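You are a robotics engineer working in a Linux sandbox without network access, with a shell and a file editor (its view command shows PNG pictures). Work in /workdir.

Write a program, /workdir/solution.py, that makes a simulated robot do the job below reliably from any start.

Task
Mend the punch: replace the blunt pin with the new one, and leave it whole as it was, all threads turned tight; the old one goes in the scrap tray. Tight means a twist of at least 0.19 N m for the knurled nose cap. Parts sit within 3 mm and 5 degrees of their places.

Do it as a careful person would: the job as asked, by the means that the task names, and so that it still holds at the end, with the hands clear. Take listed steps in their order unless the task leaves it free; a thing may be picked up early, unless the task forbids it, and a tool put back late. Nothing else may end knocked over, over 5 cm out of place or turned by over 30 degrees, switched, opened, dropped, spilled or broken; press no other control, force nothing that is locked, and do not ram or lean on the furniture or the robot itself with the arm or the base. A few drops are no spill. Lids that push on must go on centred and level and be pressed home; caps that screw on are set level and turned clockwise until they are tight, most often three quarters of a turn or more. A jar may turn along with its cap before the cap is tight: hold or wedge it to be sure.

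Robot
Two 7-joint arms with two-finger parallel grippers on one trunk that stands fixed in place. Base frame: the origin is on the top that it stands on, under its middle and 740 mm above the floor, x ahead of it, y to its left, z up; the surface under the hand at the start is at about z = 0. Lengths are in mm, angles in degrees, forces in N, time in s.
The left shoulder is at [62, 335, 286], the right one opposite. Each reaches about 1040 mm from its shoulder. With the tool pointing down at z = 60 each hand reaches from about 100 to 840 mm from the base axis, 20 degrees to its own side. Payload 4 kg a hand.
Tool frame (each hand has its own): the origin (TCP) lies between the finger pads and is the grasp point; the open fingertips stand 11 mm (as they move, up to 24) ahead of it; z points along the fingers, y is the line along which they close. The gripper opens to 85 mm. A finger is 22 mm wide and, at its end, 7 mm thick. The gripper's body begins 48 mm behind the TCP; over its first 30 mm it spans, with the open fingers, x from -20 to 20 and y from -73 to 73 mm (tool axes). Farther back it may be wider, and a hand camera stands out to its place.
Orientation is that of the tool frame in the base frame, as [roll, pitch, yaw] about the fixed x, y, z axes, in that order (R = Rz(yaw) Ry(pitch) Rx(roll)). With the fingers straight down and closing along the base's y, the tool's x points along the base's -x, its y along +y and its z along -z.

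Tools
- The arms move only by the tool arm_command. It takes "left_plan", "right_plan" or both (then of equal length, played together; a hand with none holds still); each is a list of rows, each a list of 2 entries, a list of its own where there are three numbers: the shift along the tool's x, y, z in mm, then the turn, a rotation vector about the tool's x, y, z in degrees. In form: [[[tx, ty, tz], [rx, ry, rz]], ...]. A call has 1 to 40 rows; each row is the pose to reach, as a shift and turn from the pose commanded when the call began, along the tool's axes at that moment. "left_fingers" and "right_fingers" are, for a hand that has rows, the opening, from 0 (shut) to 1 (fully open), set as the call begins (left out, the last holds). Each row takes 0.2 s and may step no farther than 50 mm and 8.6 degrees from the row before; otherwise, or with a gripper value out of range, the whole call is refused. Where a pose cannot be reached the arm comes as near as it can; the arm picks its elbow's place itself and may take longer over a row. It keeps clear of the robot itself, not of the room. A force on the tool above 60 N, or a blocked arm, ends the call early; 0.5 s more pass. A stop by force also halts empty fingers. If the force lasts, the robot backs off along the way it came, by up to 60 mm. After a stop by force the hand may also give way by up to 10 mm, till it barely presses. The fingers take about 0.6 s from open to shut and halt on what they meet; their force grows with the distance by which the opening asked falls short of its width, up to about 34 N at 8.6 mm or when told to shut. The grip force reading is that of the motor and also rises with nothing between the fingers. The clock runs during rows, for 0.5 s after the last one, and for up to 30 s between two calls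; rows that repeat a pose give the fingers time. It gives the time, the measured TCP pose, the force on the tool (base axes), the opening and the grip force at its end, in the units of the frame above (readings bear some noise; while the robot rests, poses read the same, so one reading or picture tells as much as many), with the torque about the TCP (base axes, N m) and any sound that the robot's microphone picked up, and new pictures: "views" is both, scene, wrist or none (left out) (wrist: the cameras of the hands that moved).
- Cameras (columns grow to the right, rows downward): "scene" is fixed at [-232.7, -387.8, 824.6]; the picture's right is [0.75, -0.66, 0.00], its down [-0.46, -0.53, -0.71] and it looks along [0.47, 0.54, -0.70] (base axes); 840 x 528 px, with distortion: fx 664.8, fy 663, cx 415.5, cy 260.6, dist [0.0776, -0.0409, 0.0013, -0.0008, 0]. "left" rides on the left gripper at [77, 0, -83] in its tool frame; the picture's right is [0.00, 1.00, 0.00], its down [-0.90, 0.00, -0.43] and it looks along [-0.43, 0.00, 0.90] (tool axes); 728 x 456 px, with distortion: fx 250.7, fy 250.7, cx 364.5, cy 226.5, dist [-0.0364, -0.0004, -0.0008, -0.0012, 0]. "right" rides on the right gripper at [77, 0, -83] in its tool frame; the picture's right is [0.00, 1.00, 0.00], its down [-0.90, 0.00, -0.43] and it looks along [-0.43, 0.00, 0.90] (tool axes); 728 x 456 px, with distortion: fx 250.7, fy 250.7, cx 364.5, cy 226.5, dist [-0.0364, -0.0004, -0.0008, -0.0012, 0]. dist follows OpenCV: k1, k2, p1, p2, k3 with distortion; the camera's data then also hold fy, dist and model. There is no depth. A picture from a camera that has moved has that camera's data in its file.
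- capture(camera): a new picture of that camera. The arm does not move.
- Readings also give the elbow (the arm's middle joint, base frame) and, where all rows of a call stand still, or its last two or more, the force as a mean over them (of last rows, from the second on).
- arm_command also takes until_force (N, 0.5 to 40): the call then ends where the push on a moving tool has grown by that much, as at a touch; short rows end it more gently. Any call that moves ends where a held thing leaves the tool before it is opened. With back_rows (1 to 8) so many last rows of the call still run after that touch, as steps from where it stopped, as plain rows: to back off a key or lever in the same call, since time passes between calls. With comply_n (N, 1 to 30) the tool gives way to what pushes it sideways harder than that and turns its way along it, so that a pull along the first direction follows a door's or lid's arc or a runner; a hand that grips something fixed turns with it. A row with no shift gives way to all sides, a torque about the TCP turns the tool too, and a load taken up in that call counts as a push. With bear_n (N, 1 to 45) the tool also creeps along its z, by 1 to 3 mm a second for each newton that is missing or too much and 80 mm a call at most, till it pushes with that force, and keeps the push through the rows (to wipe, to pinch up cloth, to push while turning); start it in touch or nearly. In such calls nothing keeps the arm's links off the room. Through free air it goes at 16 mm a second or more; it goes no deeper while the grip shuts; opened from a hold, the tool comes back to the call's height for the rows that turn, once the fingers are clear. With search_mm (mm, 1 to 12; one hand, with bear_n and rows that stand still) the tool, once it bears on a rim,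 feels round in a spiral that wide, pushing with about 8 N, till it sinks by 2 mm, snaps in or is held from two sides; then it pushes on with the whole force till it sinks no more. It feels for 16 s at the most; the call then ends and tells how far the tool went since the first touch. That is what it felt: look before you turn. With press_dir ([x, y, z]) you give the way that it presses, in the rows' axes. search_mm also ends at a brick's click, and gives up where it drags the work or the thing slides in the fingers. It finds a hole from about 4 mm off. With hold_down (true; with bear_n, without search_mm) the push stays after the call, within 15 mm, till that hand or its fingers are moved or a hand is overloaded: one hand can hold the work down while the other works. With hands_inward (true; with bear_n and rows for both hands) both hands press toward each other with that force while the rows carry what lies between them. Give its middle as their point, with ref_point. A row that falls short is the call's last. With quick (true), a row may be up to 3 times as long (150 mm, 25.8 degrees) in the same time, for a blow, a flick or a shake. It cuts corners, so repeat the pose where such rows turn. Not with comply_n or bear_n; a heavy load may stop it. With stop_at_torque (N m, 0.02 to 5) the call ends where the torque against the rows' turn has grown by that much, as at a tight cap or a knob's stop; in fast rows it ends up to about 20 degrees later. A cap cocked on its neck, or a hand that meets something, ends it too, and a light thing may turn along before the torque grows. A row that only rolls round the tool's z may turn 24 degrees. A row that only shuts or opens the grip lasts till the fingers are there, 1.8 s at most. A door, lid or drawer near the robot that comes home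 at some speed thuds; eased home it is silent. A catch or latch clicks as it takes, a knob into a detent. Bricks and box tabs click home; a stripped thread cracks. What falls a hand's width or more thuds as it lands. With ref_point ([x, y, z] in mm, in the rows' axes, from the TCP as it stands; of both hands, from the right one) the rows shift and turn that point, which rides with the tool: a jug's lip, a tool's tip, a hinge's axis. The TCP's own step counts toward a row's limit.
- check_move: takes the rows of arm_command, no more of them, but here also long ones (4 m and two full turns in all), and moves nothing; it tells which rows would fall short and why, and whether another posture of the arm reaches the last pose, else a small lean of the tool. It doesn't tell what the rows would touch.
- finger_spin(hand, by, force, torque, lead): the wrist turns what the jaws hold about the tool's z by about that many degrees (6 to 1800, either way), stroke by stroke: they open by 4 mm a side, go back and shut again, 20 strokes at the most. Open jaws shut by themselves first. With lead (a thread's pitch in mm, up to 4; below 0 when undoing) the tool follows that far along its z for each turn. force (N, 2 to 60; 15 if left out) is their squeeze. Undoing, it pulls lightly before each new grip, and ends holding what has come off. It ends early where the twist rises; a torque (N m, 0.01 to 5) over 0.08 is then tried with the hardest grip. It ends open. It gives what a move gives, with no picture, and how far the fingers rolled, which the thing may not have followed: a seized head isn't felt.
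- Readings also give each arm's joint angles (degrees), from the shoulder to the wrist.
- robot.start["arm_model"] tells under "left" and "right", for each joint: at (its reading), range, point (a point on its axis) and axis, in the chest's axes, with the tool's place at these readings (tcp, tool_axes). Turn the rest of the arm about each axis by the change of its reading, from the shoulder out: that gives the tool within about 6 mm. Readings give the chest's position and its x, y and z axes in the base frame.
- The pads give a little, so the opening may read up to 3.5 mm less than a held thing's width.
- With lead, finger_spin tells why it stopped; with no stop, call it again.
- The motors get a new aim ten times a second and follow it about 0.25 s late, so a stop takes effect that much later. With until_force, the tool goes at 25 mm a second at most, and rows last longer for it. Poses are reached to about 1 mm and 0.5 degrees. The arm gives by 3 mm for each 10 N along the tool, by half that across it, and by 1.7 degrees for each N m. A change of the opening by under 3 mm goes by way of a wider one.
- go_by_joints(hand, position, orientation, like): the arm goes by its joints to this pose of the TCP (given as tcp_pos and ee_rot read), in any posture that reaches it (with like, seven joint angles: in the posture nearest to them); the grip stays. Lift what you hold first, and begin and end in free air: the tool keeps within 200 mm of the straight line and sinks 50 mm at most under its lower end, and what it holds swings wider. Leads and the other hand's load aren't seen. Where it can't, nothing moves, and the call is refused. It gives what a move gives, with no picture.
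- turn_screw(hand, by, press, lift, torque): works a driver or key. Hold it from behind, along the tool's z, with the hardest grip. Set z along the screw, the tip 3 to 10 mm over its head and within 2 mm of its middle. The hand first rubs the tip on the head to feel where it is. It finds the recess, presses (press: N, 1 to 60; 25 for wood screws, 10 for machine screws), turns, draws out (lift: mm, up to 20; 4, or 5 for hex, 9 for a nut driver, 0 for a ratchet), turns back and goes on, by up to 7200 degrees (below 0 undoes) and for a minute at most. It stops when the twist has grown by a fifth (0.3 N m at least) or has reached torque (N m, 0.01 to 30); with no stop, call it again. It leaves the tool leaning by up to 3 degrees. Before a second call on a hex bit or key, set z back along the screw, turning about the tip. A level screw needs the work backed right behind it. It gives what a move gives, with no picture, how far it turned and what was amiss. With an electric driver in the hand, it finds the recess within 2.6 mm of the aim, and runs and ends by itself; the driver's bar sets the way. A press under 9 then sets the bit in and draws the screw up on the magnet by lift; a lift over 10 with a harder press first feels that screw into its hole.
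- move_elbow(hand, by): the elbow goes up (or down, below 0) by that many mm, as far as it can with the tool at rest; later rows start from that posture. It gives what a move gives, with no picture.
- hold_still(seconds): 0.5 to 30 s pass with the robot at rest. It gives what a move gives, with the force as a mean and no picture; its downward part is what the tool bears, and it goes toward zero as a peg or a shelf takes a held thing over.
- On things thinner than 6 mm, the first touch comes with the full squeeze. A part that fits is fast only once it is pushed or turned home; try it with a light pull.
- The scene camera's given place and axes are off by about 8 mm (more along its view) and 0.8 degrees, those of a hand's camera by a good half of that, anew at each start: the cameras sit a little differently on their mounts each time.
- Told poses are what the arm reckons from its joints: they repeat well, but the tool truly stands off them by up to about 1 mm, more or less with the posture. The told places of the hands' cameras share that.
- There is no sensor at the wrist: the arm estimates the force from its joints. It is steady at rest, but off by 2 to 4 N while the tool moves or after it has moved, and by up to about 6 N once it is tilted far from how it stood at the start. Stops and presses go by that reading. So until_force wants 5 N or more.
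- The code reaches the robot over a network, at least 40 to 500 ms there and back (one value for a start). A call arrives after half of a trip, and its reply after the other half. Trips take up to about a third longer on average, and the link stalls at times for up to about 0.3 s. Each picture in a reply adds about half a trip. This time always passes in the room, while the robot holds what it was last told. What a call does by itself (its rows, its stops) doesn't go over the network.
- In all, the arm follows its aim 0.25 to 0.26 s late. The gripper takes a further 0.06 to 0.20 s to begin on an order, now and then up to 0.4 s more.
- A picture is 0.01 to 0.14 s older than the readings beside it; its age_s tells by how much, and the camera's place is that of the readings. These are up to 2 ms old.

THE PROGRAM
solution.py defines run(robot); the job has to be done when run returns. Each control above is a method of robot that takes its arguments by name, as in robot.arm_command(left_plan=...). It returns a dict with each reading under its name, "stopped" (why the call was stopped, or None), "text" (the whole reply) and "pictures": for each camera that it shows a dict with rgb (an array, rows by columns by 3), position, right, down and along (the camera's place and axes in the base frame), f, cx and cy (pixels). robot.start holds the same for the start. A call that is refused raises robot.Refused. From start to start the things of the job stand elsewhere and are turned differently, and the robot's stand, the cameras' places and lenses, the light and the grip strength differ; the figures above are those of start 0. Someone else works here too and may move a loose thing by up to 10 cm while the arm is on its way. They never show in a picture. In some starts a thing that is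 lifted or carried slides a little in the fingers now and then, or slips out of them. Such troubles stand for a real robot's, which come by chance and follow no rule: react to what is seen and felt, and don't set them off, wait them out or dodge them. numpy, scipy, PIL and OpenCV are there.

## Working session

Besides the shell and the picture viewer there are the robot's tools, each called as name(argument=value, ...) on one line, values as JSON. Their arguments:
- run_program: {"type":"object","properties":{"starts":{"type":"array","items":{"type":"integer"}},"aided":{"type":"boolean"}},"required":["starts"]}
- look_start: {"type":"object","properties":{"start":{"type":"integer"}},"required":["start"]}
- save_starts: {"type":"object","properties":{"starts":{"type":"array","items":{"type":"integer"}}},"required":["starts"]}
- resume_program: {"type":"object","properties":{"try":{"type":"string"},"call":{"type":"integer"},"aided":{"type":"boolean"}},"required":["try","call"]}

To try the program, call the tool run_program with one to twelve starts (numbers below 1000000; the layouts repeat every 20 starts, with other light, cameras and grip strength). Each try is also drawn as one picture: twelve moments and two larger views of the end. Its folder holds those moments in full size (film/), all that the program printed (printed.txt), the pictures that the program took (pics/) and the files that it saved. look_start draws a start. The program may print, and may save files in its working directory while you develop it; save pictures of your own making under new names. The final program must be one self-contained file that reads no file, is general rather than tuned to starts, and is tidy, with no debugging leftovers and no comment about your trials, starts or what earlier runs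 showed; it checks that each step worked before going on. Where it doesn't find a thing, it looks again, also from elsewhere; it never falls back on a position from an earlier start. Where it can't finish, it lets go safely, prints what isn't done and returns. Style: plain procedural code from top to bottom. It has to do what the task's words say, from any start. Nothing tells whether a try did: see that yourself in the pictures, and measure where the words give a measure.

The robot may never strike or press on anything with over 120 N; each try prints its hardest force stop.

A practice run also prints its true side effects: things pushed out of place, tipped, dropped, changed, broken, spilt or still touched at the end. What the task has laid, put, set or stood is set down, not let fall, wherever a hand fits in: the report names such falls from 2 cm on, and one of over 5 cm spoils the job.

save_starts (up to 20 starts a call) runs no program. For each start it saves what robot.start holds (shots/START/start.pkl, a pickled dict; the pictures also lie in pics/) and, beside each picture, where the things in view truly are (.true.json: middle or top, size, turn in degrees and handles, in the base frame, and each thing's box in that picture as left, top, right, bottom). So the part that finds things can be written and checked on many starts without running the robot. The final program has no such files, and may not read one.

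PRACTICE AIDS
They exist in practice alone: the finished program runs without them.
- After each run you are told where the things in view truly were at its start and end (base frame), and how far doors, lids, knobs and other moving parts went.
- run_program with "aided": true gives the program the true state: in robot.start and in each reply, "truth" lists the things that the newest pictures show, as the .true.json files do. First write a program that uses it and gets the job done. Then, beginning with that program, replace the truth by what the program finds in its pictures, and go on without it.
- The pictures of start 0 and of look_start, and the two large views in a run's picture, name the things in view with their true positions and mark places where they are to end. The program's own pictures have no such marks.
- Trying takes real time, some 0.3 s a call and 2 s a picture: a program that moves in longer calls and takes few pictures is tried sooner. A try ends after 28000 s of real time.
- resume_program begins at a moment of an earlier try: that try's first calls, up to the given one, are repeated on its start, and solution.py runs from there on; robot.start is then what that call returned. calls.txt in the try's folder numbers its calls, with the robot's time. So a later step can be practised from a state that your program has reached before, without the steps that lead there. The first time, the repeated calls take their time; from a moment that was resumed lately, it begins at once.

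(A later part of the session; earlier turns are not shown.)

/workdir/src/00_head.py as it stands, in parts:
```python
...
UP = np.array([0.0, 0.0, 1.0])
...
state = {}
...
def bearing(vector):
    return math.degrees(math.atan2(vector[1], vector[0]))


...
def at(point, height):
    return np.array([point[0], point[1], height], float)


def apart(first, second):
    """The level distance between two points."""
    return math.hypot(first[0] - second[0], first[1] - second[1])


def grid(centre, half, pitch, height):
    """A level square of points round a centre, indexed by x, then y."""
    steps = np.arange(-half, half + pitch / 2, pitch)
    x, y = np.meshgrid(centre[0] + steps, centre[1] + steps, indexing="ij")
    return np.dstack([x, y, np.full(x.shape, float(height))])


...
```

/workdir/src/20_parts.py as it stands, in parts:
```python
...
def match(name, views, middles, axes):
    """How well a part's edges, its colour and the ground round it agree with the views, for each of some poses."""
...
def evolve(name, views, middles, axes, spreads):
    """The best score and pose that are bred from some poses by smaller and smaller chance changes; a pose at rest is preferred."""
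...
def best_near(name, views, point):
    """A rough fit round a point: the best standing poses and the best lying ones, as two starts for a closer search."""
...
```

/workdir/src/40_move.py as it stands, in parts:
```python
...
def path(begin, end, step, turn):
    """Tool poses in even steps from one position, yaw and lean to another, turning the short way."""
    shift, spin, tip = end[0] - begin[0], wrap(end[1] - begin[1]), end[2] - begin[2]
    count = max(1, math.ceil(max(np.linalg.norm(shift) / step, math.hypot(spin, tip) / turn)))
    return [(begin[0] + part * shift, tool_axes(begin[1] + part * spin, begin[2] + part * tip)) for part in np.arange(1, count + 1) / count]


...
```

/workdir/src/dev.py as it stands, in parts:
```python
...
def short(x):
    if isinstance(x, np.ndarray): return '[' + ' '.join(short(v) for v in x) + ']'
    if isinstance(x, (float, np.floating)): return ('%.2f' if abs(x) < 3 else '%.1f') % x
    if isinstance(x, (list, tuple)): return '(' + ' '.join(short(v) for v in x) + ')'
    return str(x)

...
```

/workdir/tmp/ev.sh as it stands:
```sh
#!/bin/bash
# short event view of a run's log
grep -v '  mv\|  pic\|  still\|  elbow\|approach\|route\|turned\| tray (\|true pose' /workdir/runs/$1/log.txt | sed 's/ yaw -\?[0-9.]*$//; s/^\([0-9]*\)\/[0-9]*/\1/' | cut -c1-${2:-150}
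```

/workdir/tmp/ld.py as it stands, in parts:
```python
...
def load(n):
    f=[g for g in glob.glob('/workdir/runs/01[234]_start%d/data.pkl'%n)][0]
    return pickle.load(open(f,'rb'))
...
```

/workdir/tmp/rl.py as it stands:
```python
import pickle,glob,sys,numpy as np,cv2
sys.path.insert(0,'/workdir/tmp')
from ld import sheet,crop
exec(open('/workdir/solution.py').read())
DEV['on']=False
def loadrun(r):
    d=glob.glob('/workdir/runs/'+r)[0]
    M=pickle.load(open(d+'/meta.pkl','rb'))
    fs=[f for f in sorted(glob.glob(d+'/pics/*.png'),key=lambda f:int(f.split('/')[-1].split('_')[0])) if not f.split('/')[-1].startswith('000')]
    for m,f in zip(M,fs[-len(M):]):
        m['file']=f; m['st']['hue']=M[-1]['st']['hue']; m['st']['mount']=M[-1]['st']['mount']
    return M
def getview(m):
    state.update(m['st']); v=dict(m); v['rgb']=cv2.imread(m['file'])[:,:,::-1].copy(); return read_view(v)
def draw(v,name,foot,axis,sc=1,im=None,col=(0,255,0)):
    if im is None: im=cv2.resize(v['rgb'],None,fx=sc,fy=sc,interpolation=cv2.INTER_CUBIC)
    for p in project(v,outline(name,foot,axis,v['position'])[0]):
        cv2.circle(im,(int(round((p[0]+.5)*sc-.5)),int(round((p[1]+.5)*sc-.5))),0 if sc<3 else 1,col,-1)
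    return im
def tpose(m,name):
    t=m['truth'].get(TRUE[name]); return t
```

run_program(starts=[79,60,61,62,63,64,65,66], aided=true)

```text
start 79: the program ran to its end; ended at 208 s after 113 calls; force stops 0; side effects: none; picture: runs/024_start79/film.png
truly, at the start (base frame, mm): new pin middle [222.0, 234.0, 9.0], turned -129.0 degrees; knurled nose cap middle [203.0, -70.0, 94.0], turned -90.0 degrees; blunt pin middle [203.0, -70.0, 97.0], turned -90.0 degrees; scrap tray top [228.0, -310.0, 4.0], turned -90.0 degrees; marking punch leaflet middle [551.0, -209.0, 133.0], turned -81.0 degrees; scrap tray middle [228.0, -310.0, 14.0], turned -90.0 degrees
truly, at the end (base frame, mm): new pin middle [222.0, 234.0, 9.0], turned -129.0 degrees; green die spring middle [203.0, -70.0, 91.0], turned -90.0 degrees; bronze guide bush middle [203.0, -70.0, 110.0], turned -90.0 degrees; knurled nose cap middle [320.0, 3.0, 19.0], turned -138.0 degrees; blunt pin middle [203.0, -70.0, 97.0], turned -90.0 degrees; scrap tray top [228.0, -310.0, 4.0], turned -90.0 degrees; marking punch leaflet middle [551.0, -209.0, 133.0], turned -81.0 degrees
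Stopped: there is no room to set the cap down. Not done: take the cap off; take the bush off; take the spring off; scrap the old pin; fit the new pin; fit the spring; fit the bush; fit the cap; tighten the cap.

start 60: the program ran to its end; ended at 483 s after 260 calls; force stops 0; side effects: none; picture: runs/024_start60/film.png
truly, at the start (base frame, mm): new pin middle [112.0, 82.0, 40.0], turned -89.0 degrees; knurled nose cap middle [203.0, 80.0, 94.0], turned -90.0 degrees; blunt pin middle [203.0, 80.0, 97.0], turned -90.0 degrees; scrap tray top [228.0, -160.0, 4.0], turned -90.0 degrees; marking punch leaflet middle [528.0, 160.0, 133.0], turned -96.0 degrees; scrap tray middle [228.0, -160.0, 14.0], turned -90.0 degrees
truly, at the end (base frame, mm): new pin middle [203.0, 80.0, 97.0], turned -89.0 degrees; knurled nose cap middle [203.0, 80.0, 94.0], turned 90.0 degrees; blunt pin middle [232.0, -156.0, 13.0], turned 179.0 degrees; scrap tray top [228.0, -160.0, 4.0], turned -90.0 degrees; scrap tray middle [228.0, -160.0, 14.0], turned -90.0 degrees; marking punch leaflet middle [528.0, 160.0, 133.0], turned -96.0 degrees
The punch is mended and the old pin is in the scrap tray.

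start 61: the program ran to its end; ended at 570 s after 347 calls; force stops 0; side effects: none; picture: runs/024_start61/film.png
truly, at the start (base frame, mm): new pin middle [188.0, -89.0, 40.0], turned -91.0 degrees; knurled nose cap middle [153.0, -20.0, 94.0], turned -90.0 degrees; blunt pin middle [153.0, -20.0, 97.0], turned -90.0 degrees; scrap tray top [178.0, -260.0, 4.0], turned -90.0 degrees; marking punch leaflet middle [494.0, -79.0, 133.0], turned -92.0 degrees; scrap tray middle [178.0, -260.0, 14.0], turned -90.0 degrees
truly, at the end (base frame, mm): new pin middle [153.0, -20.0, 97.0], turned -91.0 degrees; knurled nose cap middle [153.0, -20.0, 94.0], turned 124.0 degrees; blunt pin middle [176.0, -257.0, 13.0], turned 165.0 degrees; scrap tray top [178.0, -260.0, 4.0], turned -90.0 degrees; scrap tray middle [178.0, -260.0, 14.0], turned -90.0 degrees; marking punch leaflet middle [494.0, -79.0, 133.0], turned -92.0 degrees
The punch is mended and the old pin is in the scrap tray.

start 62: the program ran to its end; ended at 515 s after 267 calls; force stops 0; side effects: none; picture: runs/024_start62/film.png
truly, at the start (base frame, mm): new pin middle [256.0, 208.0, 40.0], turned 126.0 degrees; knurled nose cap middle [203.0, -20.0, 94.0], turned -90.0 degrees; blunt pin middle [203.0, -20.0, 97.0], turned -90.0 degrees; scrap tray top [228.0, -260.0, 4.0], turned -90.0 degrees; scrap tray middle [228.0, -260.0, 14.0], turned -90.0 degrees; marking punch leaflet middle [617.0, 113.0, 133.0], turned -85.0 degrees
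truly, at the end (base frame, mm): new pin middle [203.0, -20.0, 97.0], turned 124.0 degrees; knurled nose cap middle [203.0, -20.0, 94.0], turned 45.0 degrees; blunt pin middle [224.0, -257.0, 13.0], turned -179.0 degrees; scrap tray top [228.0, -260.0, 4.0], turned -90.0 degrees; scrap tray middle [228.0, -260.0, 14.0], turned -90.0 degrees
The punch is mended and the old pin is in the scrap tray.

start 63: the program ran to its end; ended at 535 s after 310 calls; force stops 0; side effects: none; picture: runs/024_start63/film.png
truly, at the start (base frame, mm): new pin middle [265.0, -2.0, 40.0], turned 70.0 degrees; knurled nose cap middle [253.0, -70.0, 94.0], turned -90.0 degrees; blunt pin middle [253.0, -70.0, 97.0], turned -90.0 degrees; scrap tray top [278.0, -310.0, 4.0], turned -90.0 degrees; marking punch leaflet middle [558.0, -35.0, 133.0], turned -97.0 degrees; scrap tray middle [278.0, -310.0, 14.0], turned -90.0 degrees
truly, at the end (base frame, mm): new pin middle [253.0, -70.0, 97.0], turned 70.0 degrees; knurled nose cap middle [253.0, -70.0, 94.0], turned -91.0 degrees; blunt pin middle [278.0, -301.0, 13.0], turned 4.0 degrees; scrap tray top [278.0, -311.0, 4.0], turned -90.0 degrees; marking punch leaflet middle [558.0, -35.0, 133.0], turned -97.0 degrees; scrap tray middle [278.0, -311.0, 14.0], turned -90.0 degrees
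The punch is mended and the old pin is in the scrap tray.

start 64: the program ran to its end; ended at 531 s after 306 calls; force stops 0; side effects: none; picture: runs/024_start64/film.png
truly, at the start (base frame, mm): new pin middle [150.0, 95.0, 40.0], turned 11.0 degrees; knurled nose cap middle [203.0, 130.0, 94.0], turned -90.0 degrees; blunt pin middle [203.0, 130.0, 97.0], turned -90.0 degrees; scrap tray top [228.0, -110.0, 4.0], turned -90.0 degrees; marking punch leaflet middle [581.0, 144.0, 133.0], turned -94.0 degrees; scrap tray middle [228.0, -110.0, 14.0], turned -90.0 degrees
truly, at the end (base frame, mm): new pin middle [203.0, 130.0, 97.0], turned 11.0 degrees; knurled nose cap middle [203.0, 130.0, 94.0], turned 88.0 degrees; blunt pin middle [223.0, -112.0, 13.0], turned -179.0 degrees; scrap tray top [228.0, -110.0, 4.0], turned -90.0 degrees; scrap tray middle [228.0, -110.0, 14.0], turned -90.0 degrees; marking punch leaflet middle [581.0, 144.0, 133.0], turned -94.0 degrees
The punch is mended and the old pin is in the scrap tray.

start 65: the program ran to its end; ended at 491 s after 273 calls; force stops 0; side effects: none; picture: runs/024_start65/film.png
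truly, at the start (base frame, mm): new pin middle [94.0, 125.0, 40.0], turned 45.0 degrees; knurled nose cap middle [203.0, 130.0, 94.0], turned -90.0 degrees; blunt pin middle [203.0, 130.0, 97.0], turned -90.0 degrees; scrap tray top [228.0, -110.0, 4.0], turned -90.0 degrees; marking punch leaflet middle [570.0, 29.0, 133.0], turned -85.0 degrees; scrap tray middle [228.0, -110.0, 14.0], turned -90.0 degrees
truly, at the end (base frame, mm): new pin middle [203.0, 130.0, 97.0], turned 46.0 degrees; knurled nose cap middle [203.0, 130.0, 94.0], turned -70.0 degrees; blunt pin middle [243.0, -115.0, 13.0], turned 171.0 degrees; scrap tray top [228.0, -110.0, 4.0], turned -90.0 degrees; scrap tray middle [228.0, -110.0, 14.0], turned -90.0 degrees; marking punch leaflet middle [570.0, 29.0, 133.0], turned -85.0 degrees
The punch is mended and the old pin is in the scrap tray.

start 66: the program ran to its end; ended at 718 s after 364 calls; force stops 0; side effects: none; picture: runs/024_start66/film.png
truly, at the start (base frame, mm): new pin middle [155.0, 12.0, 40.0], turned -156.0 degrees; knurled nose cap middle [203.0, 80.0, 94.0], turned -90.0 degrees; blunt pin middle [203.0, 80.0, 97.0], turned -90.0 degrees; scrap tray top [228.0, -160.0, 4.0], turned -90.0 degrees; marking punch leaflet middle [557.0, -52.0, 133.0], turned -70.0 degrees; scrap tray middle [228.0, -160.0, 14.0], turned -90.0 degrees
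truly, at the end (base frame, mm): new pin middle [203.0, 80.0, 97.0], turned -145.0 degrees; knurled nose cap middle [203.0, 80.0, 94.0], turned 87.0 degrees; blunt pin middle [221.0, -156.0, 13.0], turned 16.0 degrees; scrap tray top [228.0, -160.0, 4.0], turned -90.0 degrees; scrap tray middle [228.0, -160.0, 14.0], turned -90.0 degrees; marking punch leaflet middle [557.0, -52.0, 133.0], turned -70.0 degrees
The punch is mended and the old pin is in the scrap tray.
```

```bash
cd /workdir; bash tmp/ev.sh 024_start79 190; awk -F/ '$1>=160' runs/024_start79/log.txt | cut -c1-230
```

```text
0 ===== find the punch, the tray and the new pin
65 calibrate left 6 ([-1.54 -1.64 -5.4 -0.22 0.10 -0.35] [203.7 -70.7 0.00] 90.2) TRUE [203.0, -70.0, 94.0] tilt 0
65 SEARCH new pin [203.7 -70.7 0.00] (0 1 2 3 4 10 11 12 13 14 15) ((222.0 234.0 9.0) 95 -129.0)
65 first sight ((0.83 [222.1 234.2 8.7] [-0.96 0.25 -0.10]) (0.83 [222.0 231.2 8.7] [-0.97 0.24 -0.10])) TRUE [222.0, 234.0, 9.0] tilt 95
65 ===== take the cap off
200 STUCK there is no room to set the cap down
161/8   mv l [328.5 -95.7 35.2] [0 0] e [0.26 -0.25 32.1] F [-0.40 -0.60 -1.80] Tz -0.08 g 35.7 j [85 49 47 94 -42 56 -24] {'until_force': 6} (stopped in row 3 (left hand): the force on the tool changed by as much as was asked; th
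162/9 approach left 26.5 [328.6 -45.7 43.2] 45.0 0.10
165/9   mv l [328.8 -95.9 135.2] [0 0] e [0.50 0.50 -1.33] F [0.10 1.10 -2.60] Tz -0.08 g 35.7 j [87 43 50 91 -36 63 -28]  
167/9   mv l [328.6 -45.7 135.2] [45 0] e [-0.48 -0.16 -0.13] F [-0.50 -1.50 -1.70] Tz -0.09 g 35.7 j [92 44 63 100 -44 64 -60]  
169/9   elbow 58.8 (129.0 106.0 635.0) (74.4 33.4 30.6 99.3 -20.8 52.7 -80.1)
169/9   pic 17 cap believed [328.9 -45.3 120.4] TRUE [329.0, -45.0, 97.0] tilt 1 yaw -60.0
173/9   mv l [328.6 -45.7 55.2] [45 0] e [0.72 -0.16 11.8] F [-0.10 0.40 -1.40] Tz -0.07 g 35.7 j [72 40 27 103 -25 43 -77] {'until_force': 7.0} (stopped in row 19 (left hand): the force on the tool changed by as much as was asked
176/9   mv l [328.6 -45.7 35.2] [45 0] e [0.12 0.54 31.9] F [0.80 -0.20 -1.70] Tz 0.00 g 35.7 j [72 40 27 103 -25 43 -77] {'until_force': 6} (stopped in row 3 (left hand): the force on the tool changed by as much as was asked; the
177/10 approach left 27.9 [328.6 4.3 43.2] 45.0 0.10
179/10   mv l [328.7 -45.2 135.3] [45 0] e [-0.10 0.40 -0.19] F [-1.10 -0.90 -2.90] Tz -0.01 g 35.7 j [74 34 30 99 -20 54 -81]  
180/10   mv l [328.6 4.3 135.3] [45 0] e [-0.08 -0.86 -0.29] F [-1.20 -1.30 -1.40] Tz -0.12 g 35.7 j [72 29 30 106 -19 50 -77]  
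180/10   pic 18 cap believed [328.5 3.5 120.8] TRUE [329.0, 4.0, 98.0] tilt 0 yaw -60.0
180/10   still new pin 1.07 TRUE [222.0, 234.0, 9.0] tilt 95 yaw -129.0
184/10   mv l [328.6 4.3 55.2] [45 0] e [0.12 -0.66 12.0] F [-1.00 0.30 -1.70] Tz -0.01 g 35.7 j [68 36 26 110 -24 39 -72] {'until_force': 7.0} (stopped in row 19 (left hand): the force on the tool changed by as much as was asked;
187/10   mv l [328.6 4.3 35.2] [45 0] e [0.12 -0.66 32.0] F [-0.40 0.70 -2.00] Tz -0.07 g 35.7 j [68 36 26 110 -24 39 -72] {'until_force': 6} (stopped in row 3 (left hand): the force on the tool changed by as much as was asked; th
188/11 approach left 28.0 [328.6 -145.7 43.2] 45.0 0.10
190/11   mv l [328.7 3.6 135.3] [45 0] e [-0.40 0.80 -0.46] F [-0.40 0.40 -1.80] Tz -0.13 g 35.7 j [72 29 30 107 -18 49 -77]  
192/11   mv l [328.6 -145.7 135.3] [45 0] e [0.22 -0.56 -0.06] F [-0.30 1.50 -2.30] Tz -0.12 g 35.7 j [76 42 28 80 -21 62 -90]  
192/11   pic 19 cap believed [329.0 -146.2 121.0] TRUE [329.0, -146.0, 98.0] tilt 0 yaw -60.0
196/11   mv l [328.6 -145.7 55.2] [45 0] e [0.72 0.44 11.8] F [-0.90 0.60 -1.10] Tz -0.10 g 35.7 j [75 48 26 84 -23 53 -88] {'until_force': 7.0} (stopped in row 20 (left hand): the force on the tool changed by as much as was asked
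199/11   mv l [328.6 -145.7 35.2] [45 0] e [0.92 0.24 31.8] F [-0.60 -0.70 -2.20] Tz -0.11 g 35.7 j [75 48 26 84 -23 53 -88] {'until_force': 6} (stopped in row 3 (left hand): the force on the tool changed by as much as was asked; 
200/11 STUCK there is no room to set the cap down
200/12 approach left 37.3 [353.6 54.3 43.2] 45.0 0.10
202/12   mv l [329.5 -145.5 135.3] [45 0] e [0.30 -0.20 0.24] F [0.40 -0.30 -2.40] Tz -0.03 g 35.7 j [76 43 27 80 -20 63 -90]  
204/12   mv l [353.6 54.3 135.3] [45 0] e [0.42 -0.16 0.74] F [-0.30 -0.40 0.70] Tz -0.02 g 0.00 j [64 27 28 110 -17 47 -72]  
205/12   mv l [353.6 54.3 25.0] [45 0] e [0.62 0.14 110.4] F [-0.20 0.10 0.40] Tz 0.03 g 0.00 j [64 27 28 110 -17 47 -72] {'until_force': 7.0} (stopped in row 1 (left hand): the held thing left the tool; the commanded pose is now 
206/12   mv l [354.2 54.4 135.4] [45 0] e [0.00 -0.10 -0.10] F [-0.10 0.30 0.20] Tz 0.02 g 60.5 j [64 27 28 110 -16 47 -72] {'left_fingers': 0.7058823529411765} 
208/12   mv l [354.2 54.4 300.0] [45 0] e [-0.20 0.70 0.00] F [-0.20 0.20 0.30] Tz -0.09 g 60.5 j [67 14 31 93 -7 75 -80]  
```

```bash
cd /workdir; for s in 61 63 64 66; do echo "## $s"; bash tmp/ev.sh 024_start$s 170 | grep -v "confirm\|====="; done
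```

```text
## 61
69 calibrate left 6 ([0.11 -7.1 2.63 -0.14 0.31 -0.51] [153.3 -20.9 0.00] 90.1) TRUE [153.0, -20.0, 94.0] tilt 0
69 SEARCH new pin [153.3 -20.9 0.00] (0 1 2 3 4 10 11 12 13 14 15) ((188.0 -89.0 40.0) 0 -91.0)
69 first sight ((0.92 [188.3 -89.9 40.0] [0.00 0.00 1.00]) (0.70 [259.5 220.7 8.7] [-0.03 -0.99 -0.10])) TRUE [188.0, -89.0, 40.0] tilt 0
257 in tray 0.97 ([176.4 -260.3 14.9] [-0.02 0.98 -0.18]) TRUE [176.0, -257.0, 13.0] tilt 95
283 fit new pin [-0.24 -3.1 0.70]
286 on punch new pin 0.67 0.00 TRUE [153.0, -20.0, 97.0] tilt 0
313 fit spring [0.06 -0.87 1.60]
316 on punch spring 0.77 1.50 TRUE [154.0, -19.0, 91.0] tilt 0
342 fit bush [0.06 -0.75 0.30]
345 on punch bush 0.79 -1.50 TRUE [153.0, -20.0, 110.0] tilt 0
360 DROPPED cap [278.4 1.25 181.6]
375 SEARCH cap [278.4 1.25 0.00] (38 39 40) ((284.0 2.00 19.0) 90 -103.0)
375 sighting cap (1.36 [283.7 1.11 18.5] [-0.97 0.22 0.00]) TRUE [284.0, 2.0, 19.0] tilt 90
402 DROPPED cap [278.4 -45.6 88.2]
414 SEARCH cap [278.4 -45.6 0.00] (44 45 46) ((361.0 -2.00 19.0) 90 148.0)
414 sighting cap (1.36 [362.0 -2.03 18.5] [0.53 0.85 0.00]) TRUE [361.0, -2.0, 19.0] tilt 90
440   closer cap (1.41 [362.1 -2.55 18.5] [-0.54 -0.84 0.00]) TRUE [361.0, -2.0, 19.0] tilt 90
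473 fit cap [0.05 0.62 1.37]
476 on punch cap 1.09 3.5 TRUE [153.0, -20.0, 100.0] tilt 0
567 tight 0.06 0.49 -0.01
568 down [0.90 0.54] TRUE [153.0, -20.0, 94.0] tilt 0
## 63
69 calibrate left 6 ([1.81 -5.7 -3.3 -0.24 0.07 0.36] [252.8 -69.2 0.00] 90.0) TRUE [253.0, -70.0, 94.0] tilt 0
69 SEARCH new pin [252.8 -69.2 0.00] (0 1 2 3 4 10 11 12 13 14 15) ((265.0 -2.00 40.0) 0 70.0)
69 first sight ((0.86 [264.8 -1.26 40.0] [0.00 0.00 1.00]) (0.48 [-1.23 -310.2 8.7] [-0.41 -0.91 -0.10])) TRUE [265.0, -2.0, 40.0] tilt 0
232 DROPPED spring [378.0 -169.2 75.1]
267 SEARCH spring [378.0 -169.2 0.00] (21 22 23) ((374.0 -99.0 11.0) 180 141.0)
267 sighting spring (1.07 [373.8 -98.2 11.0] [0.00 0.00 1.00]) TRUE [374.0, -99.0, 11.0] tilt 180
296   closer spring (0.91 [373.7 -98.7 11.0] [0.00 0.00 1.00]) TRUE [374.0, -99.0, 11.0] tilt 180
327 in tray 0.93 ([278.0 -301.6 12.7] [-0.02 1.00 -0.10]) TRUE [278.0, -301.0, 13.0] tilt 95
349 fit new pin [0.01 -1.23 0.20]
352 on punch new pin 0.65 -1.00 TRUE [253.0, -70.0, 97.0] tilt 0
381 fit spring [0.21 0.28 0.30]
383 on punch spring 0.84 -1.50 TRUE [253.0, -70.0, 91.0] tilt 180
411 fit bush [0.21 -0.48 0.00]
414 on punch bush 0.75 -2.00 TRUE [253.0, -70.0, 110.0] tilt 0
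442 fit cap [-0.17 -1.39 0.60]
445 on punch cap 0.85 1.00 TRUE [253.0, -70.0, 100.0] tilt 0
532 tight 0.01 0.43 0.04
533 down [0.90 0.68] TRUE [253.0, -70.0, 94.0] tilt 0
## 64
71 calibrate left 6 ([4.9 -2.02 -3.0 -0.06 -0.56 0.19] [202.8 130.3 0.00] 89.9) TRUE [203.0, 130.0, 94.0] tilt 0
71 SEARCH new pin [202.8 130.3 0.00] (0 1 2 3 4 10 11 12 13 14 15) ((150.0 95.0 40.0) 0 11.0)
71 first sight ((0.93 [149.4 95.3 40.0] [0.00 0.00 1.00]) (0.73 [314.2 375.9 24.2] [-0.05 0.99 -0.16])) TRUE [150.0, 95.0, 40.0] tilt 0
194 DROPPED bush [403.4 180.7 130.3]
205 SEARCH bush [403.4 180.7 0.00] (18 19 20) ((386.0 172.0 8.0) 0 -49.0)
205 sighting bush (1.22 [385.7 172.2 8.0] [0.00 0.00 -1.00]) TRUE [386.0, 172.0, 8.0] tilt 0
272 in tray 0.90 ([223.0 -111.3 12.7] [-0.03 -0.99 -0.10]) TRUE [223.0, -112.0, 13.0] tilt 95
293 fit new pin [-0.96 -0.37 0.10]
296 on punch new pin 0.79 0.00 TRUE [203.0, 130.0, 97.0] tilt 0
324 fit spring [0.06 -0.31 0.20]
327 on punch spring 0.81 -1.50 TRUE [202.0, 130.0, 91.0] tilt 0
344 DROPPED bush [385.8 172.3 100.1]
358 SEARCH bush [385.8 172.3 0.00] (34 35 36) ((452.0 87.0 8.0) 180 111.0)
358 sighting bush (1.21 [451.8 86.8 8.0] [0.00 0.00 -1.00]) TRUE [452.0, 87.0, 8.0] tilt 180
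375   closer bush (1.09 [451.6 86.5 8.0] [0.00 0.00 -1.00]) TRUE [452.0, 87.0, 8.0] tilt 180
403 fit bush [0.17 -0.48 -0.00]
406 on punch bush 0.84 -3.0 TRUE [204.0, 130.0, 110.0] tilt 180
433 fit cap [-0.23 -0.75 0.70]
436 on punch cap 0.88 0.00 TRUE [203.0, 130.0, 100.0] tilt 0
528 tight 0.03 0.48 -0.04
530 down [1.00 0.78] TRUE [203.0, 130.0, 94.0] tilt 0
## 66
78 calibrate left 6 ([3.4 1.12 -1.02 -0.14 -0.08 -0.41] [202.2 79.5 0.00] 89.9) TRUE [203.0, 80.0, 94.0] tilt 0
78 SEARCH new pin [202.2 79.5 0.00] (0 1 2 3 4 10 11 12 13 14 15) ((155.0 12.0 40.0) 0 -156.0)
78 first sight ((1.15 [154.2 11.5 40.0] [0.00 0.00 1.00]) (0.54 [226.2 -87.3 8.7] [-0.99 -0.10 -0.10])) TRUE [155.0, 12.0, 40.0] tilt 0
206 DROPPED bush [202.6 80.0 162.0]
219 SEARCH bush [202.6 80.0 0.00] (18 19 20) ((203.0 80.0 110.0) 0 -89.0)
219 on punch bush 0.91 -1.00 TRUE [203.0, 80.0, 110.0] tilt 0
318 in tray 0.90 ([219.5 -158.0 12.7] [0.01 1.00 -0.10]) TRUE [221.0, -156.0, 13.0] tilt 95
344 fit new pin [0.15 -0.13 0.50]
347 on punch new pin 0.62 -1.00 TRUE [203.0, 80.0, 97.0] tilt 0
379 fit spring [-0.11 -0.76 0.20]
382 on punch spring 0.76 2.00 TRUE [203.0, 81.0, 91.0] tilt 0
412 fit bush [0.65 -0.44 8.4]
415 on punch bush 0.75 -3.0 TRUE [203.0, 80.0, 110.0] tilt 0
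433 DROPPED cap [326.6 77.6 121.2]
453 SEARCH cap [326.6 77.6 0.00] (41 42 43) ((327.0 79.0 29.0) 0 90.0)
453 sighting cap (1.15 [325.9 78.5 29.0] [0.00 0.00 -1.00]) TRUE [327.0, 79.0, 29.0] tilt 0
554 fit cap [5.5 2.25 52.6]
613 fit cap [0.17 0.05 -1.00]
616 on punch cap 0.88 2.50 TRUE [203.0, 80.0, 100.0] tilt 0
714 tight 0.05 0.73 -0.04
716 down [1.03 0.67] TRUE [203.0, 80.0, 94.0] tilt 0
```

```bash
cd /workdir; awk -F/ '$1>=128 && $1<=162' runs/024_start79/log.txt | cut -c1-250; for s in 60 61 62 63 64 65 66; do echo "## $s"; grep "believed" runs/024_start$s/log.txt | cut -c1-130; done
```

```text
129/7   mv l [203.7 -70.7 112.0] [10 0] e [-0.68 0.75 0.99] F [-2.50 7.1 1.40] Tz -0.12 g 36.4 j [106 38 54 108 -39 54 -42] {'left_fingers': 0.0} 
134/7   mv l [203.7 -70.7 112.7] [-151 0] e [0.52 0.35 0.12] F [-0.10 1.10 0.20] Tz -0.13 g 52.1 j [34 45 -58 105 45 57 39] {'left_fingers': 0.611764705882353} 
137/7   mv l [203.7 -70.7 117.7] [10 0] e [-1.58 0.35 -3.9] F [-2.10 0.30 -11.1] Tz -0.14 g 35.7 j [106 39 55 108 -40 54 -42] {'left_fingers': 0.0} 
141/7   mv l [203.7 -70.7 113.3] [-151 0] e [0.02 0.25 0.15] F [0.20 1.40 0.20] Tz -0.10 g 52.5 j [34 44 -57 105 45 57 40] {'left_fingers': 0.611764705882353} 
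144/7   mv l [203.7 -70.7 118.3] [10 0] e [-0.08 -0.35 -0.15] F [0.70 0.20 -3.7] Tz -0.03 g 36.8 j [107 39 56 108 -39 55 -42] {'left_fingers': 0.0} 
146/7   mv l [203.7 -70.7 118.3] [9 0] e [-0.28 0.25 -0.65] F [1.10 0.00 -3.5] Tz -0.08 g 36.8 j [107 39 56 108 -39 55 -42] {'left_fingers': 0.0} 
150/7   mv l [203.7 -70.7 198.3] [9 0] e [-0.18 -0.05 0.66] F [0.80 0.30 -3.8] Tz -0.14 g 36.8 j [111 32 61 101 -30 65 -49] {'until_force': 25} 
150/8 approach left 25.4 [328.5 -95.7 43.2] 0.00 0.10
153/8   mv l [328.5 -95.7 195.2] [0 0] e [0.16 0.45 1.17] F [-0.90 1.00 -3.2] Tz -0.08 g 36.8 j [89 39 54 86 -33 72 -31]  
154/8   mv l [328.5 -95.7 135.2] [0 0] e [-0.84 0.25 -0.60] F [0.40 0.30 -0.70] Tz -0.04 g 36.4 j [88 44 52 91 -37 64 -27]  
154/8   pic 16 cap believed [327.8 -95.3 120.4] TRUE [328.0, -95.0, 121.0] tilt 1 yaw -99.0
159/8   mv l [328.5 -95.7 55.2] [0 0] e [0.16 -0.15 11.9] F [-0.20 0.50 -1.20] Tz -0.05 g 35.7 j [85 49 47 94 -42 56 -24] {'until_force': 7.0} (stopped in row 19 (left hand): the force on the tool changed by as much as was asked; the commanded pose n
161/8   mv l [328.5 -95.7 35.2] [0 0] e [0.26 -0.25 32.1] F [-0.40 -0.60 -1.80] Tz -0.08 g 35.7 j [85 49 47 94 -42 56 -24] {'until_force': 6} (stopped in row 3 (left hand): the force on the tool changed by as much as was asked; the commanded pose now
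162/9 approach left 26.5 [328.6 -45.7 43.2] 45.0 0.10
## 60
162/8   pic 16 cap believed [327.4 54.4 121.1] TRUE [327.0, 54.0, 122.0] tilt 0 yaw 91.0
191/9   pic 18 bush believed [352.8 179.5 99.9] TRUE [353.0, 180.0, 100.0] tilt 0 yaw -90.0
223/11   pic 20 spring believed [402.9 -120.3 103.4] TRUE [404.0, -119.0, 103.0] tilt 0 yaw -135.0
260/11   pic 22 old pin believed [227.9 -161.0 116.1] TRUE [228.0, -161.0, 116.0] tilt 62 yaw 173.0
288/12   pic 25 new pin believed [201.4 79.3 137.6] TRUE [202.0, 81.0, 137.0] tilt 0 yaw -89.0
320/12   pic 29 spring believed [203.3 78.5 168.8] TRUE [203.0, 80.0, 168.0] tilt 1 yaw -135.0
352/13   pic 33 bush believed [202.2 79.2 163.6] TRUE [202.0, 80.0, 163.0] tilt 0 yaw -90.0
380/14   pic 37 cap believed [202.2 80.2 183.9] TRUE [202.0, 82.0, 184.0] tilt 0 yaw 90.0
## 61
158/8   pic 16 cap believed [278.2 4.7 121.4] TRUE [278.0, 5.0, 121.0] tilt 0 yaw -93.0
186/9   pic 18 bush believed [304.0 -120.5 100.6] TRUE [304.0, -120.0, 100.0] tilt 0 yaw -141.0
216/10   pic 20 spring believed [328.6 104.7 102.6] TRUE [328.0, 105.0, 101.0] tilt 0 yaw -135.0
246/11   pic 22 old pin believed [176.8 -263.6 114.9] TRUE [177.0, -264.0, 114.0] tilt 62 yaw -121.0
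273/11   pic 26 new pin believed [152.6 -20.9 138.9] TRUE [153.0, -17.0, 138.0] tilt 1 yaw -91.0
305/12   pic 30 spring believed [152.5 -21.2 165.4] TRUE [153.0, -18.0, 164.0] tilt 1 yaw -135.0
335/13   pic 34 bush believed [153.3 -20.3 162.8] TRUE [153.0, -18.0, 163.0] tilt 0 yaw -140.0
398/18   pic 43 cap believed [278.8 -46.2 110.1] TRUE [278.0, -47.0, 106.0] tilt 89 yaw -45.0
464/20   pic 51 cap believed [152.4 -20.2 183.3] TRUE [152.0, -20.0, 183.0] tilt 1 yaw 125.0
## 62
171/8   pic 16 cap believed [329.4 -18.6 121.5] TRUE [329.0, -19.0, 122.0] tilt 1 yaw 46.0
201/10   pic 18 bush believed [353.9 106.1 99.8] TRUE [353.0, 106.0, 100.0] tilt 0 yaw -90.0
234/11   pic 20 spring believed [353.5 -144.0 102.8] TRUE [353.0, -144.0, 103.0] tilt 0 yaw -90.0
267/11   pic 22 old pin believed [228.4 -256.6 115.9] TRUE [226.0, -257.0, 115.0] tilt 62 yaw 180.0
302/13   pic 26 new pin believed [204.7 -18.4 137.2] TRUE [204.0, -19.0, 135.0] tilt 0 yaw 125.0
334/14   pic 30 spring believed [203.4 -19.2 167.0] TRUE [204.0, -19.0, 169.0] tilt 0 yaw -90.0
368/14   pic 34 bush believed [202.6 -18.9 163.0] TRUE [202.0, -20.0, 163.0] tilt 0 yaw -90.0
398/15   pic 38 cap believed [203.3 -18.6 183.4] TRUE [203.0, -19.0, 184.0] tilt 0 yaw 46.0
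## 63
166/9   pic 16 cap believed [377.6 -68.9 121.3] TRUE [378.0, -69.0, 121.0] tilt 0 yaw -90.0
195/10   pic 18 bush believed [377.1 30.9 99.3] TRUE [377.0, 30.0, 99.0] tilt 0 yaw -90.0
228/11   pic 20 spring believed [377.9 -168.6 103.2] TRUE [377.0, -169.0, 98.0] tilt 1 yaw -135.0
315/13   pic 27 old pin believed [279.2 -307.5 116.3] TRUE [278.0, -308.0, 115.0] tilt 62 yaw -15.0
343/14   pic 31 new pin believed [252.9 -69.5 137.9] TRUE [252.0, -69.0, 138.0] tilt 0 yaw 70.0
372/15   pic 34 spring believed [251.6 -69.2 167.5] TRUE [252.0, -70.0, 167.0] tilt 179 yaw 139.0
404/16   pic 38 bush believed [253.8 -69.2 162.6] TRUE [253.0, -69.0, 162.0] tilt 0 yaw -90.0
433/17   pic 42 cap believed [252.5 -70.1 184.3] TRUE [253.0, -69.0, 184.0] tilt 0 yaw -95.0
## 64
165/9   pic 16 cap believed [327.2 80.3 121.4] TRUE [327.0, 80.0, 122.0] tilt 0 yaw 88.0
224/11   pic 21 spring believed [377.0 -19.8 103.1] TRUE [377.0, -20.0, 103.0] tilt 0 yaw -105.0
260/12   pic 23 old pin believed [229.2 -110.2 115.6] TRUE [229.0, -109.0, 116.0] tilt 62 yaw 155.0
287/13   pic 26 new pin believed [202.7 131.2 137.1] TRUE [204.0, 131.0, 137.0] tilt 0 yaw 11.0
316/13   pic 30 spring believed [202.3 130.2 165.7] TRUE [202.0, 130.0, 165.0] tilt 0 yaw -105.0
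396/16   pic 41 bush believed [202.5 130.6 162.9] TRUE [203.0, 132.0, 163.0] tilt 180 yaw 126.0
425/16   pic 45 cap believed [201.9 130.1 183.4] TRUE [203.0, 131.0, 183.0] tilt 0 yaw 89.0
## 65
153/9   pic 16 cap believed [327.9 79.7 121.6] TRUE [328.0, 80.0, 122.0] tilt 0 yaw -70.0
182/10   pic 18 bush believed [377.4 203.9 100.3] TRUE [378.0, 204.0, 101.0] tilt 0 yaw -90.0
212/11   pic 20 spring believed [378.3 -20.4 103.7] TRUE [379.0, -20.0, 104.0] tilt 0 yaw -90.0
242/11   pic 22 old pin believed [228.3 -110.2 116.3] TRUE [228.0, -110.0, 116.0] tilt 62 yaw -25.0
284/14   pic 28 new pin believed [203.2 129.0 138.0] TRUE [202.0, 131.0, 138.0] tilt 0 yaw 45.0
313/14   pic 32 spring believed [202.3 128.6 164.9] TRUE [202.0, 131.0, 167.0] tilt 0 yaw -90.0
345/15   pic 36 bush believed [202.8 128.9 162.7] TRUE [203.0, 131.0, 163.0] tilt 0 yaw -90.0
372/16   pic 40 cap believed [202.3 129.8 184.1] TRUE [203.0, 132.0, 184.0] tilt 0 yaw -70.0
## 66
178/8   pic 16 cap believed [327.1 80.1 121.3] TRUE [327.0, 80.0, 122.0] tilt 1 yaw 91.0
237/10   pic 21 bush believed [352.6 -45.8 99.7] TRUE [353.0, -45.0, 99.0] tilt 1 yaw -60.0
271/11   pic 23 spring believed [401.4 204.1 102.5] TRUE [402.0, 205.0, 103.0] tilt 0 yaw -89.0
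306/11   pic 25 old pin believed [227.7 -161.5 116.1] TRUE [228.0, -161.0, 116.0] tilt 62 yaw -25.0
337/12   pic 29 new pin believed [201.0 79.6 138.3] TRUE [201.0, 80.0, 138.0] tilt 0 yaw -156.0
370/13   pic 33 spring believed [201.9 79.8 165.7] TRUE [202.0, 82.0, 166.0] tilt 1 yaw -90.0
405/13   pic 37 bush believed [202.0 79.5 162.8] TRUE [202.0, 80.0, 154.0] tilt 0 yaw -60.0
479/17   pic 45 cap believed [377.5 204.6 110.5] TRUE [377.0, 204.0, 108.0] tilt 90 yaw 134.0
529/18   pic 49 cap believed [202.5 79.8 184.0] TRUE [201.0, 78.0, 179.0] tilt 179 yaw -179.0
564/20   pic 50 cap believed [377.5 205.9 109.5] TRUE [381.0, 210.0, 107.0] tilt 90 yaw 135.0
603/20   pic 53 cap believed [201.6 79.9 184.3] TRUE [203.0, 81.0, 186.0] tilt 1 yaw 88.0
```

```bash
cd /workdir; cat > tmp/t15.py <<'EOF'
exec(open('/workdir/tmp/t10.py').read().split("if __name__")[0])
for d in sorted(glob.glob('/workdir/runs/02[01234]_start*')):
    run=d.split('/')[-1]
    if not os.path.exists(d+'/searches.pkl'): continue
    S=pickle.load(open(d+'/searches.pkl','rb')); M=None
    for s in S[1:]:
        t=s['truth']
        if s['name']=='cap' and t and len(s['idx'])>1 and t['centre'][2]<45 and apart(t['centre'],s['spot'])<110:
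            M=M or loadrun(run)
            views=[getview(M[i]) for i in s['idx']]; c=np.array(t['centre'],float)
            state.update(punch=s['punch'],tray=s['tray'])
            if abs(t['tilt']-90)>45: ax=UP*(1 if t['tilt']<90 else -1); kind='stand %d'%t['tilt']
            else:
                f=best_near('cap',views,at(c,0))[1]; f=evolve('cap',views,f[1][None],f[2][None],(2,1,1,.5,.25,0)); ax=f[2]; c=f[1]; kind='lie %s yaw %s'%(short(bearing(ax)),t['yaw'])
            G=grid(c,3.0,0.3,c[2]).reshape(-1,3)
            print(run,kind,'d %.0f'%apart(c,s['spot']),'%.2f %.2f'%(match('cap',views,G,ax).max(),match('cap',views,G,-ax).max()),s['idx'])
EOF
python tmp/t15.py
```

```text
020_start26 lie 147.4 yaw 57.0 d 66 1.33 1.31 [57, 58, 59]
020_start33 lie -92.1 yaw -2.0 d 43 1.39 1.27 [17, 18, 19]
021_start32 lie -174.8 yaw 95.0 d 65 1.37 1.32 [16, 17, 18]
021_start32 lie -9.5 yaw -99.0 d 74 1.27 1.22 [108, 109, 110]
021_start35 stand 0 d 1 1.17 1.15 [63, 64, 65]
021_start35 stand 0 d 1 1.16 1.13 [68, 69, 70]
021_start38 lie -12.7 yaw 77.0 d 38 1.29 1.25 [16, 17, 18]
021_start38 lie 89.1 yaw 179.0 d 14 1.35 1.33 [90, 91, 92]
021_start39 lie 109.9 yaw -160.0 d 34 1.25 1.21 [17, 18, 19]
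021_start39 lie -63.7 yaw -154.0 d 75 1.45 1.41 [69, 70, 71]
022_start57 lie 146.7 yaw 57.0 d 21 1.38 1.33 [16, 17, 18]
023_start40 lie 31.1 yaw 120.0 d 11 1.42 1.29 [17, 18, 19]
023_start43 lie -150.4 yaw -61.0 d 109 1.20 1.16 [58, 59, 60]
023_start45 lie 61.2 yaw -29.0 d 36 1.30 1.26 [68, 69, 70]
023_start46 stand 180 d 94 1.24 0.99 [46, 47, 48]
023_start48 lie 36.0 yaw 126.0 d 29 1.38 1.35 [16, 17, 18]
023_start54 stand 0 d 90 1.05 1.03 [52, 53, 54]
023_start57 stand 0 d 1 1.12 1.12 [99, 100, 101]
024_start61 lie 167.6 yaw -103.0 d 5 1.36 1.32 [38, 39, 40]
024_start61 lie 58.0 yaw 148.0 d 94 1.36 1.36 [44, 45, 46]
024_start66 stand 0 d 1 1.14 1.15 [41, 42, 43]
```

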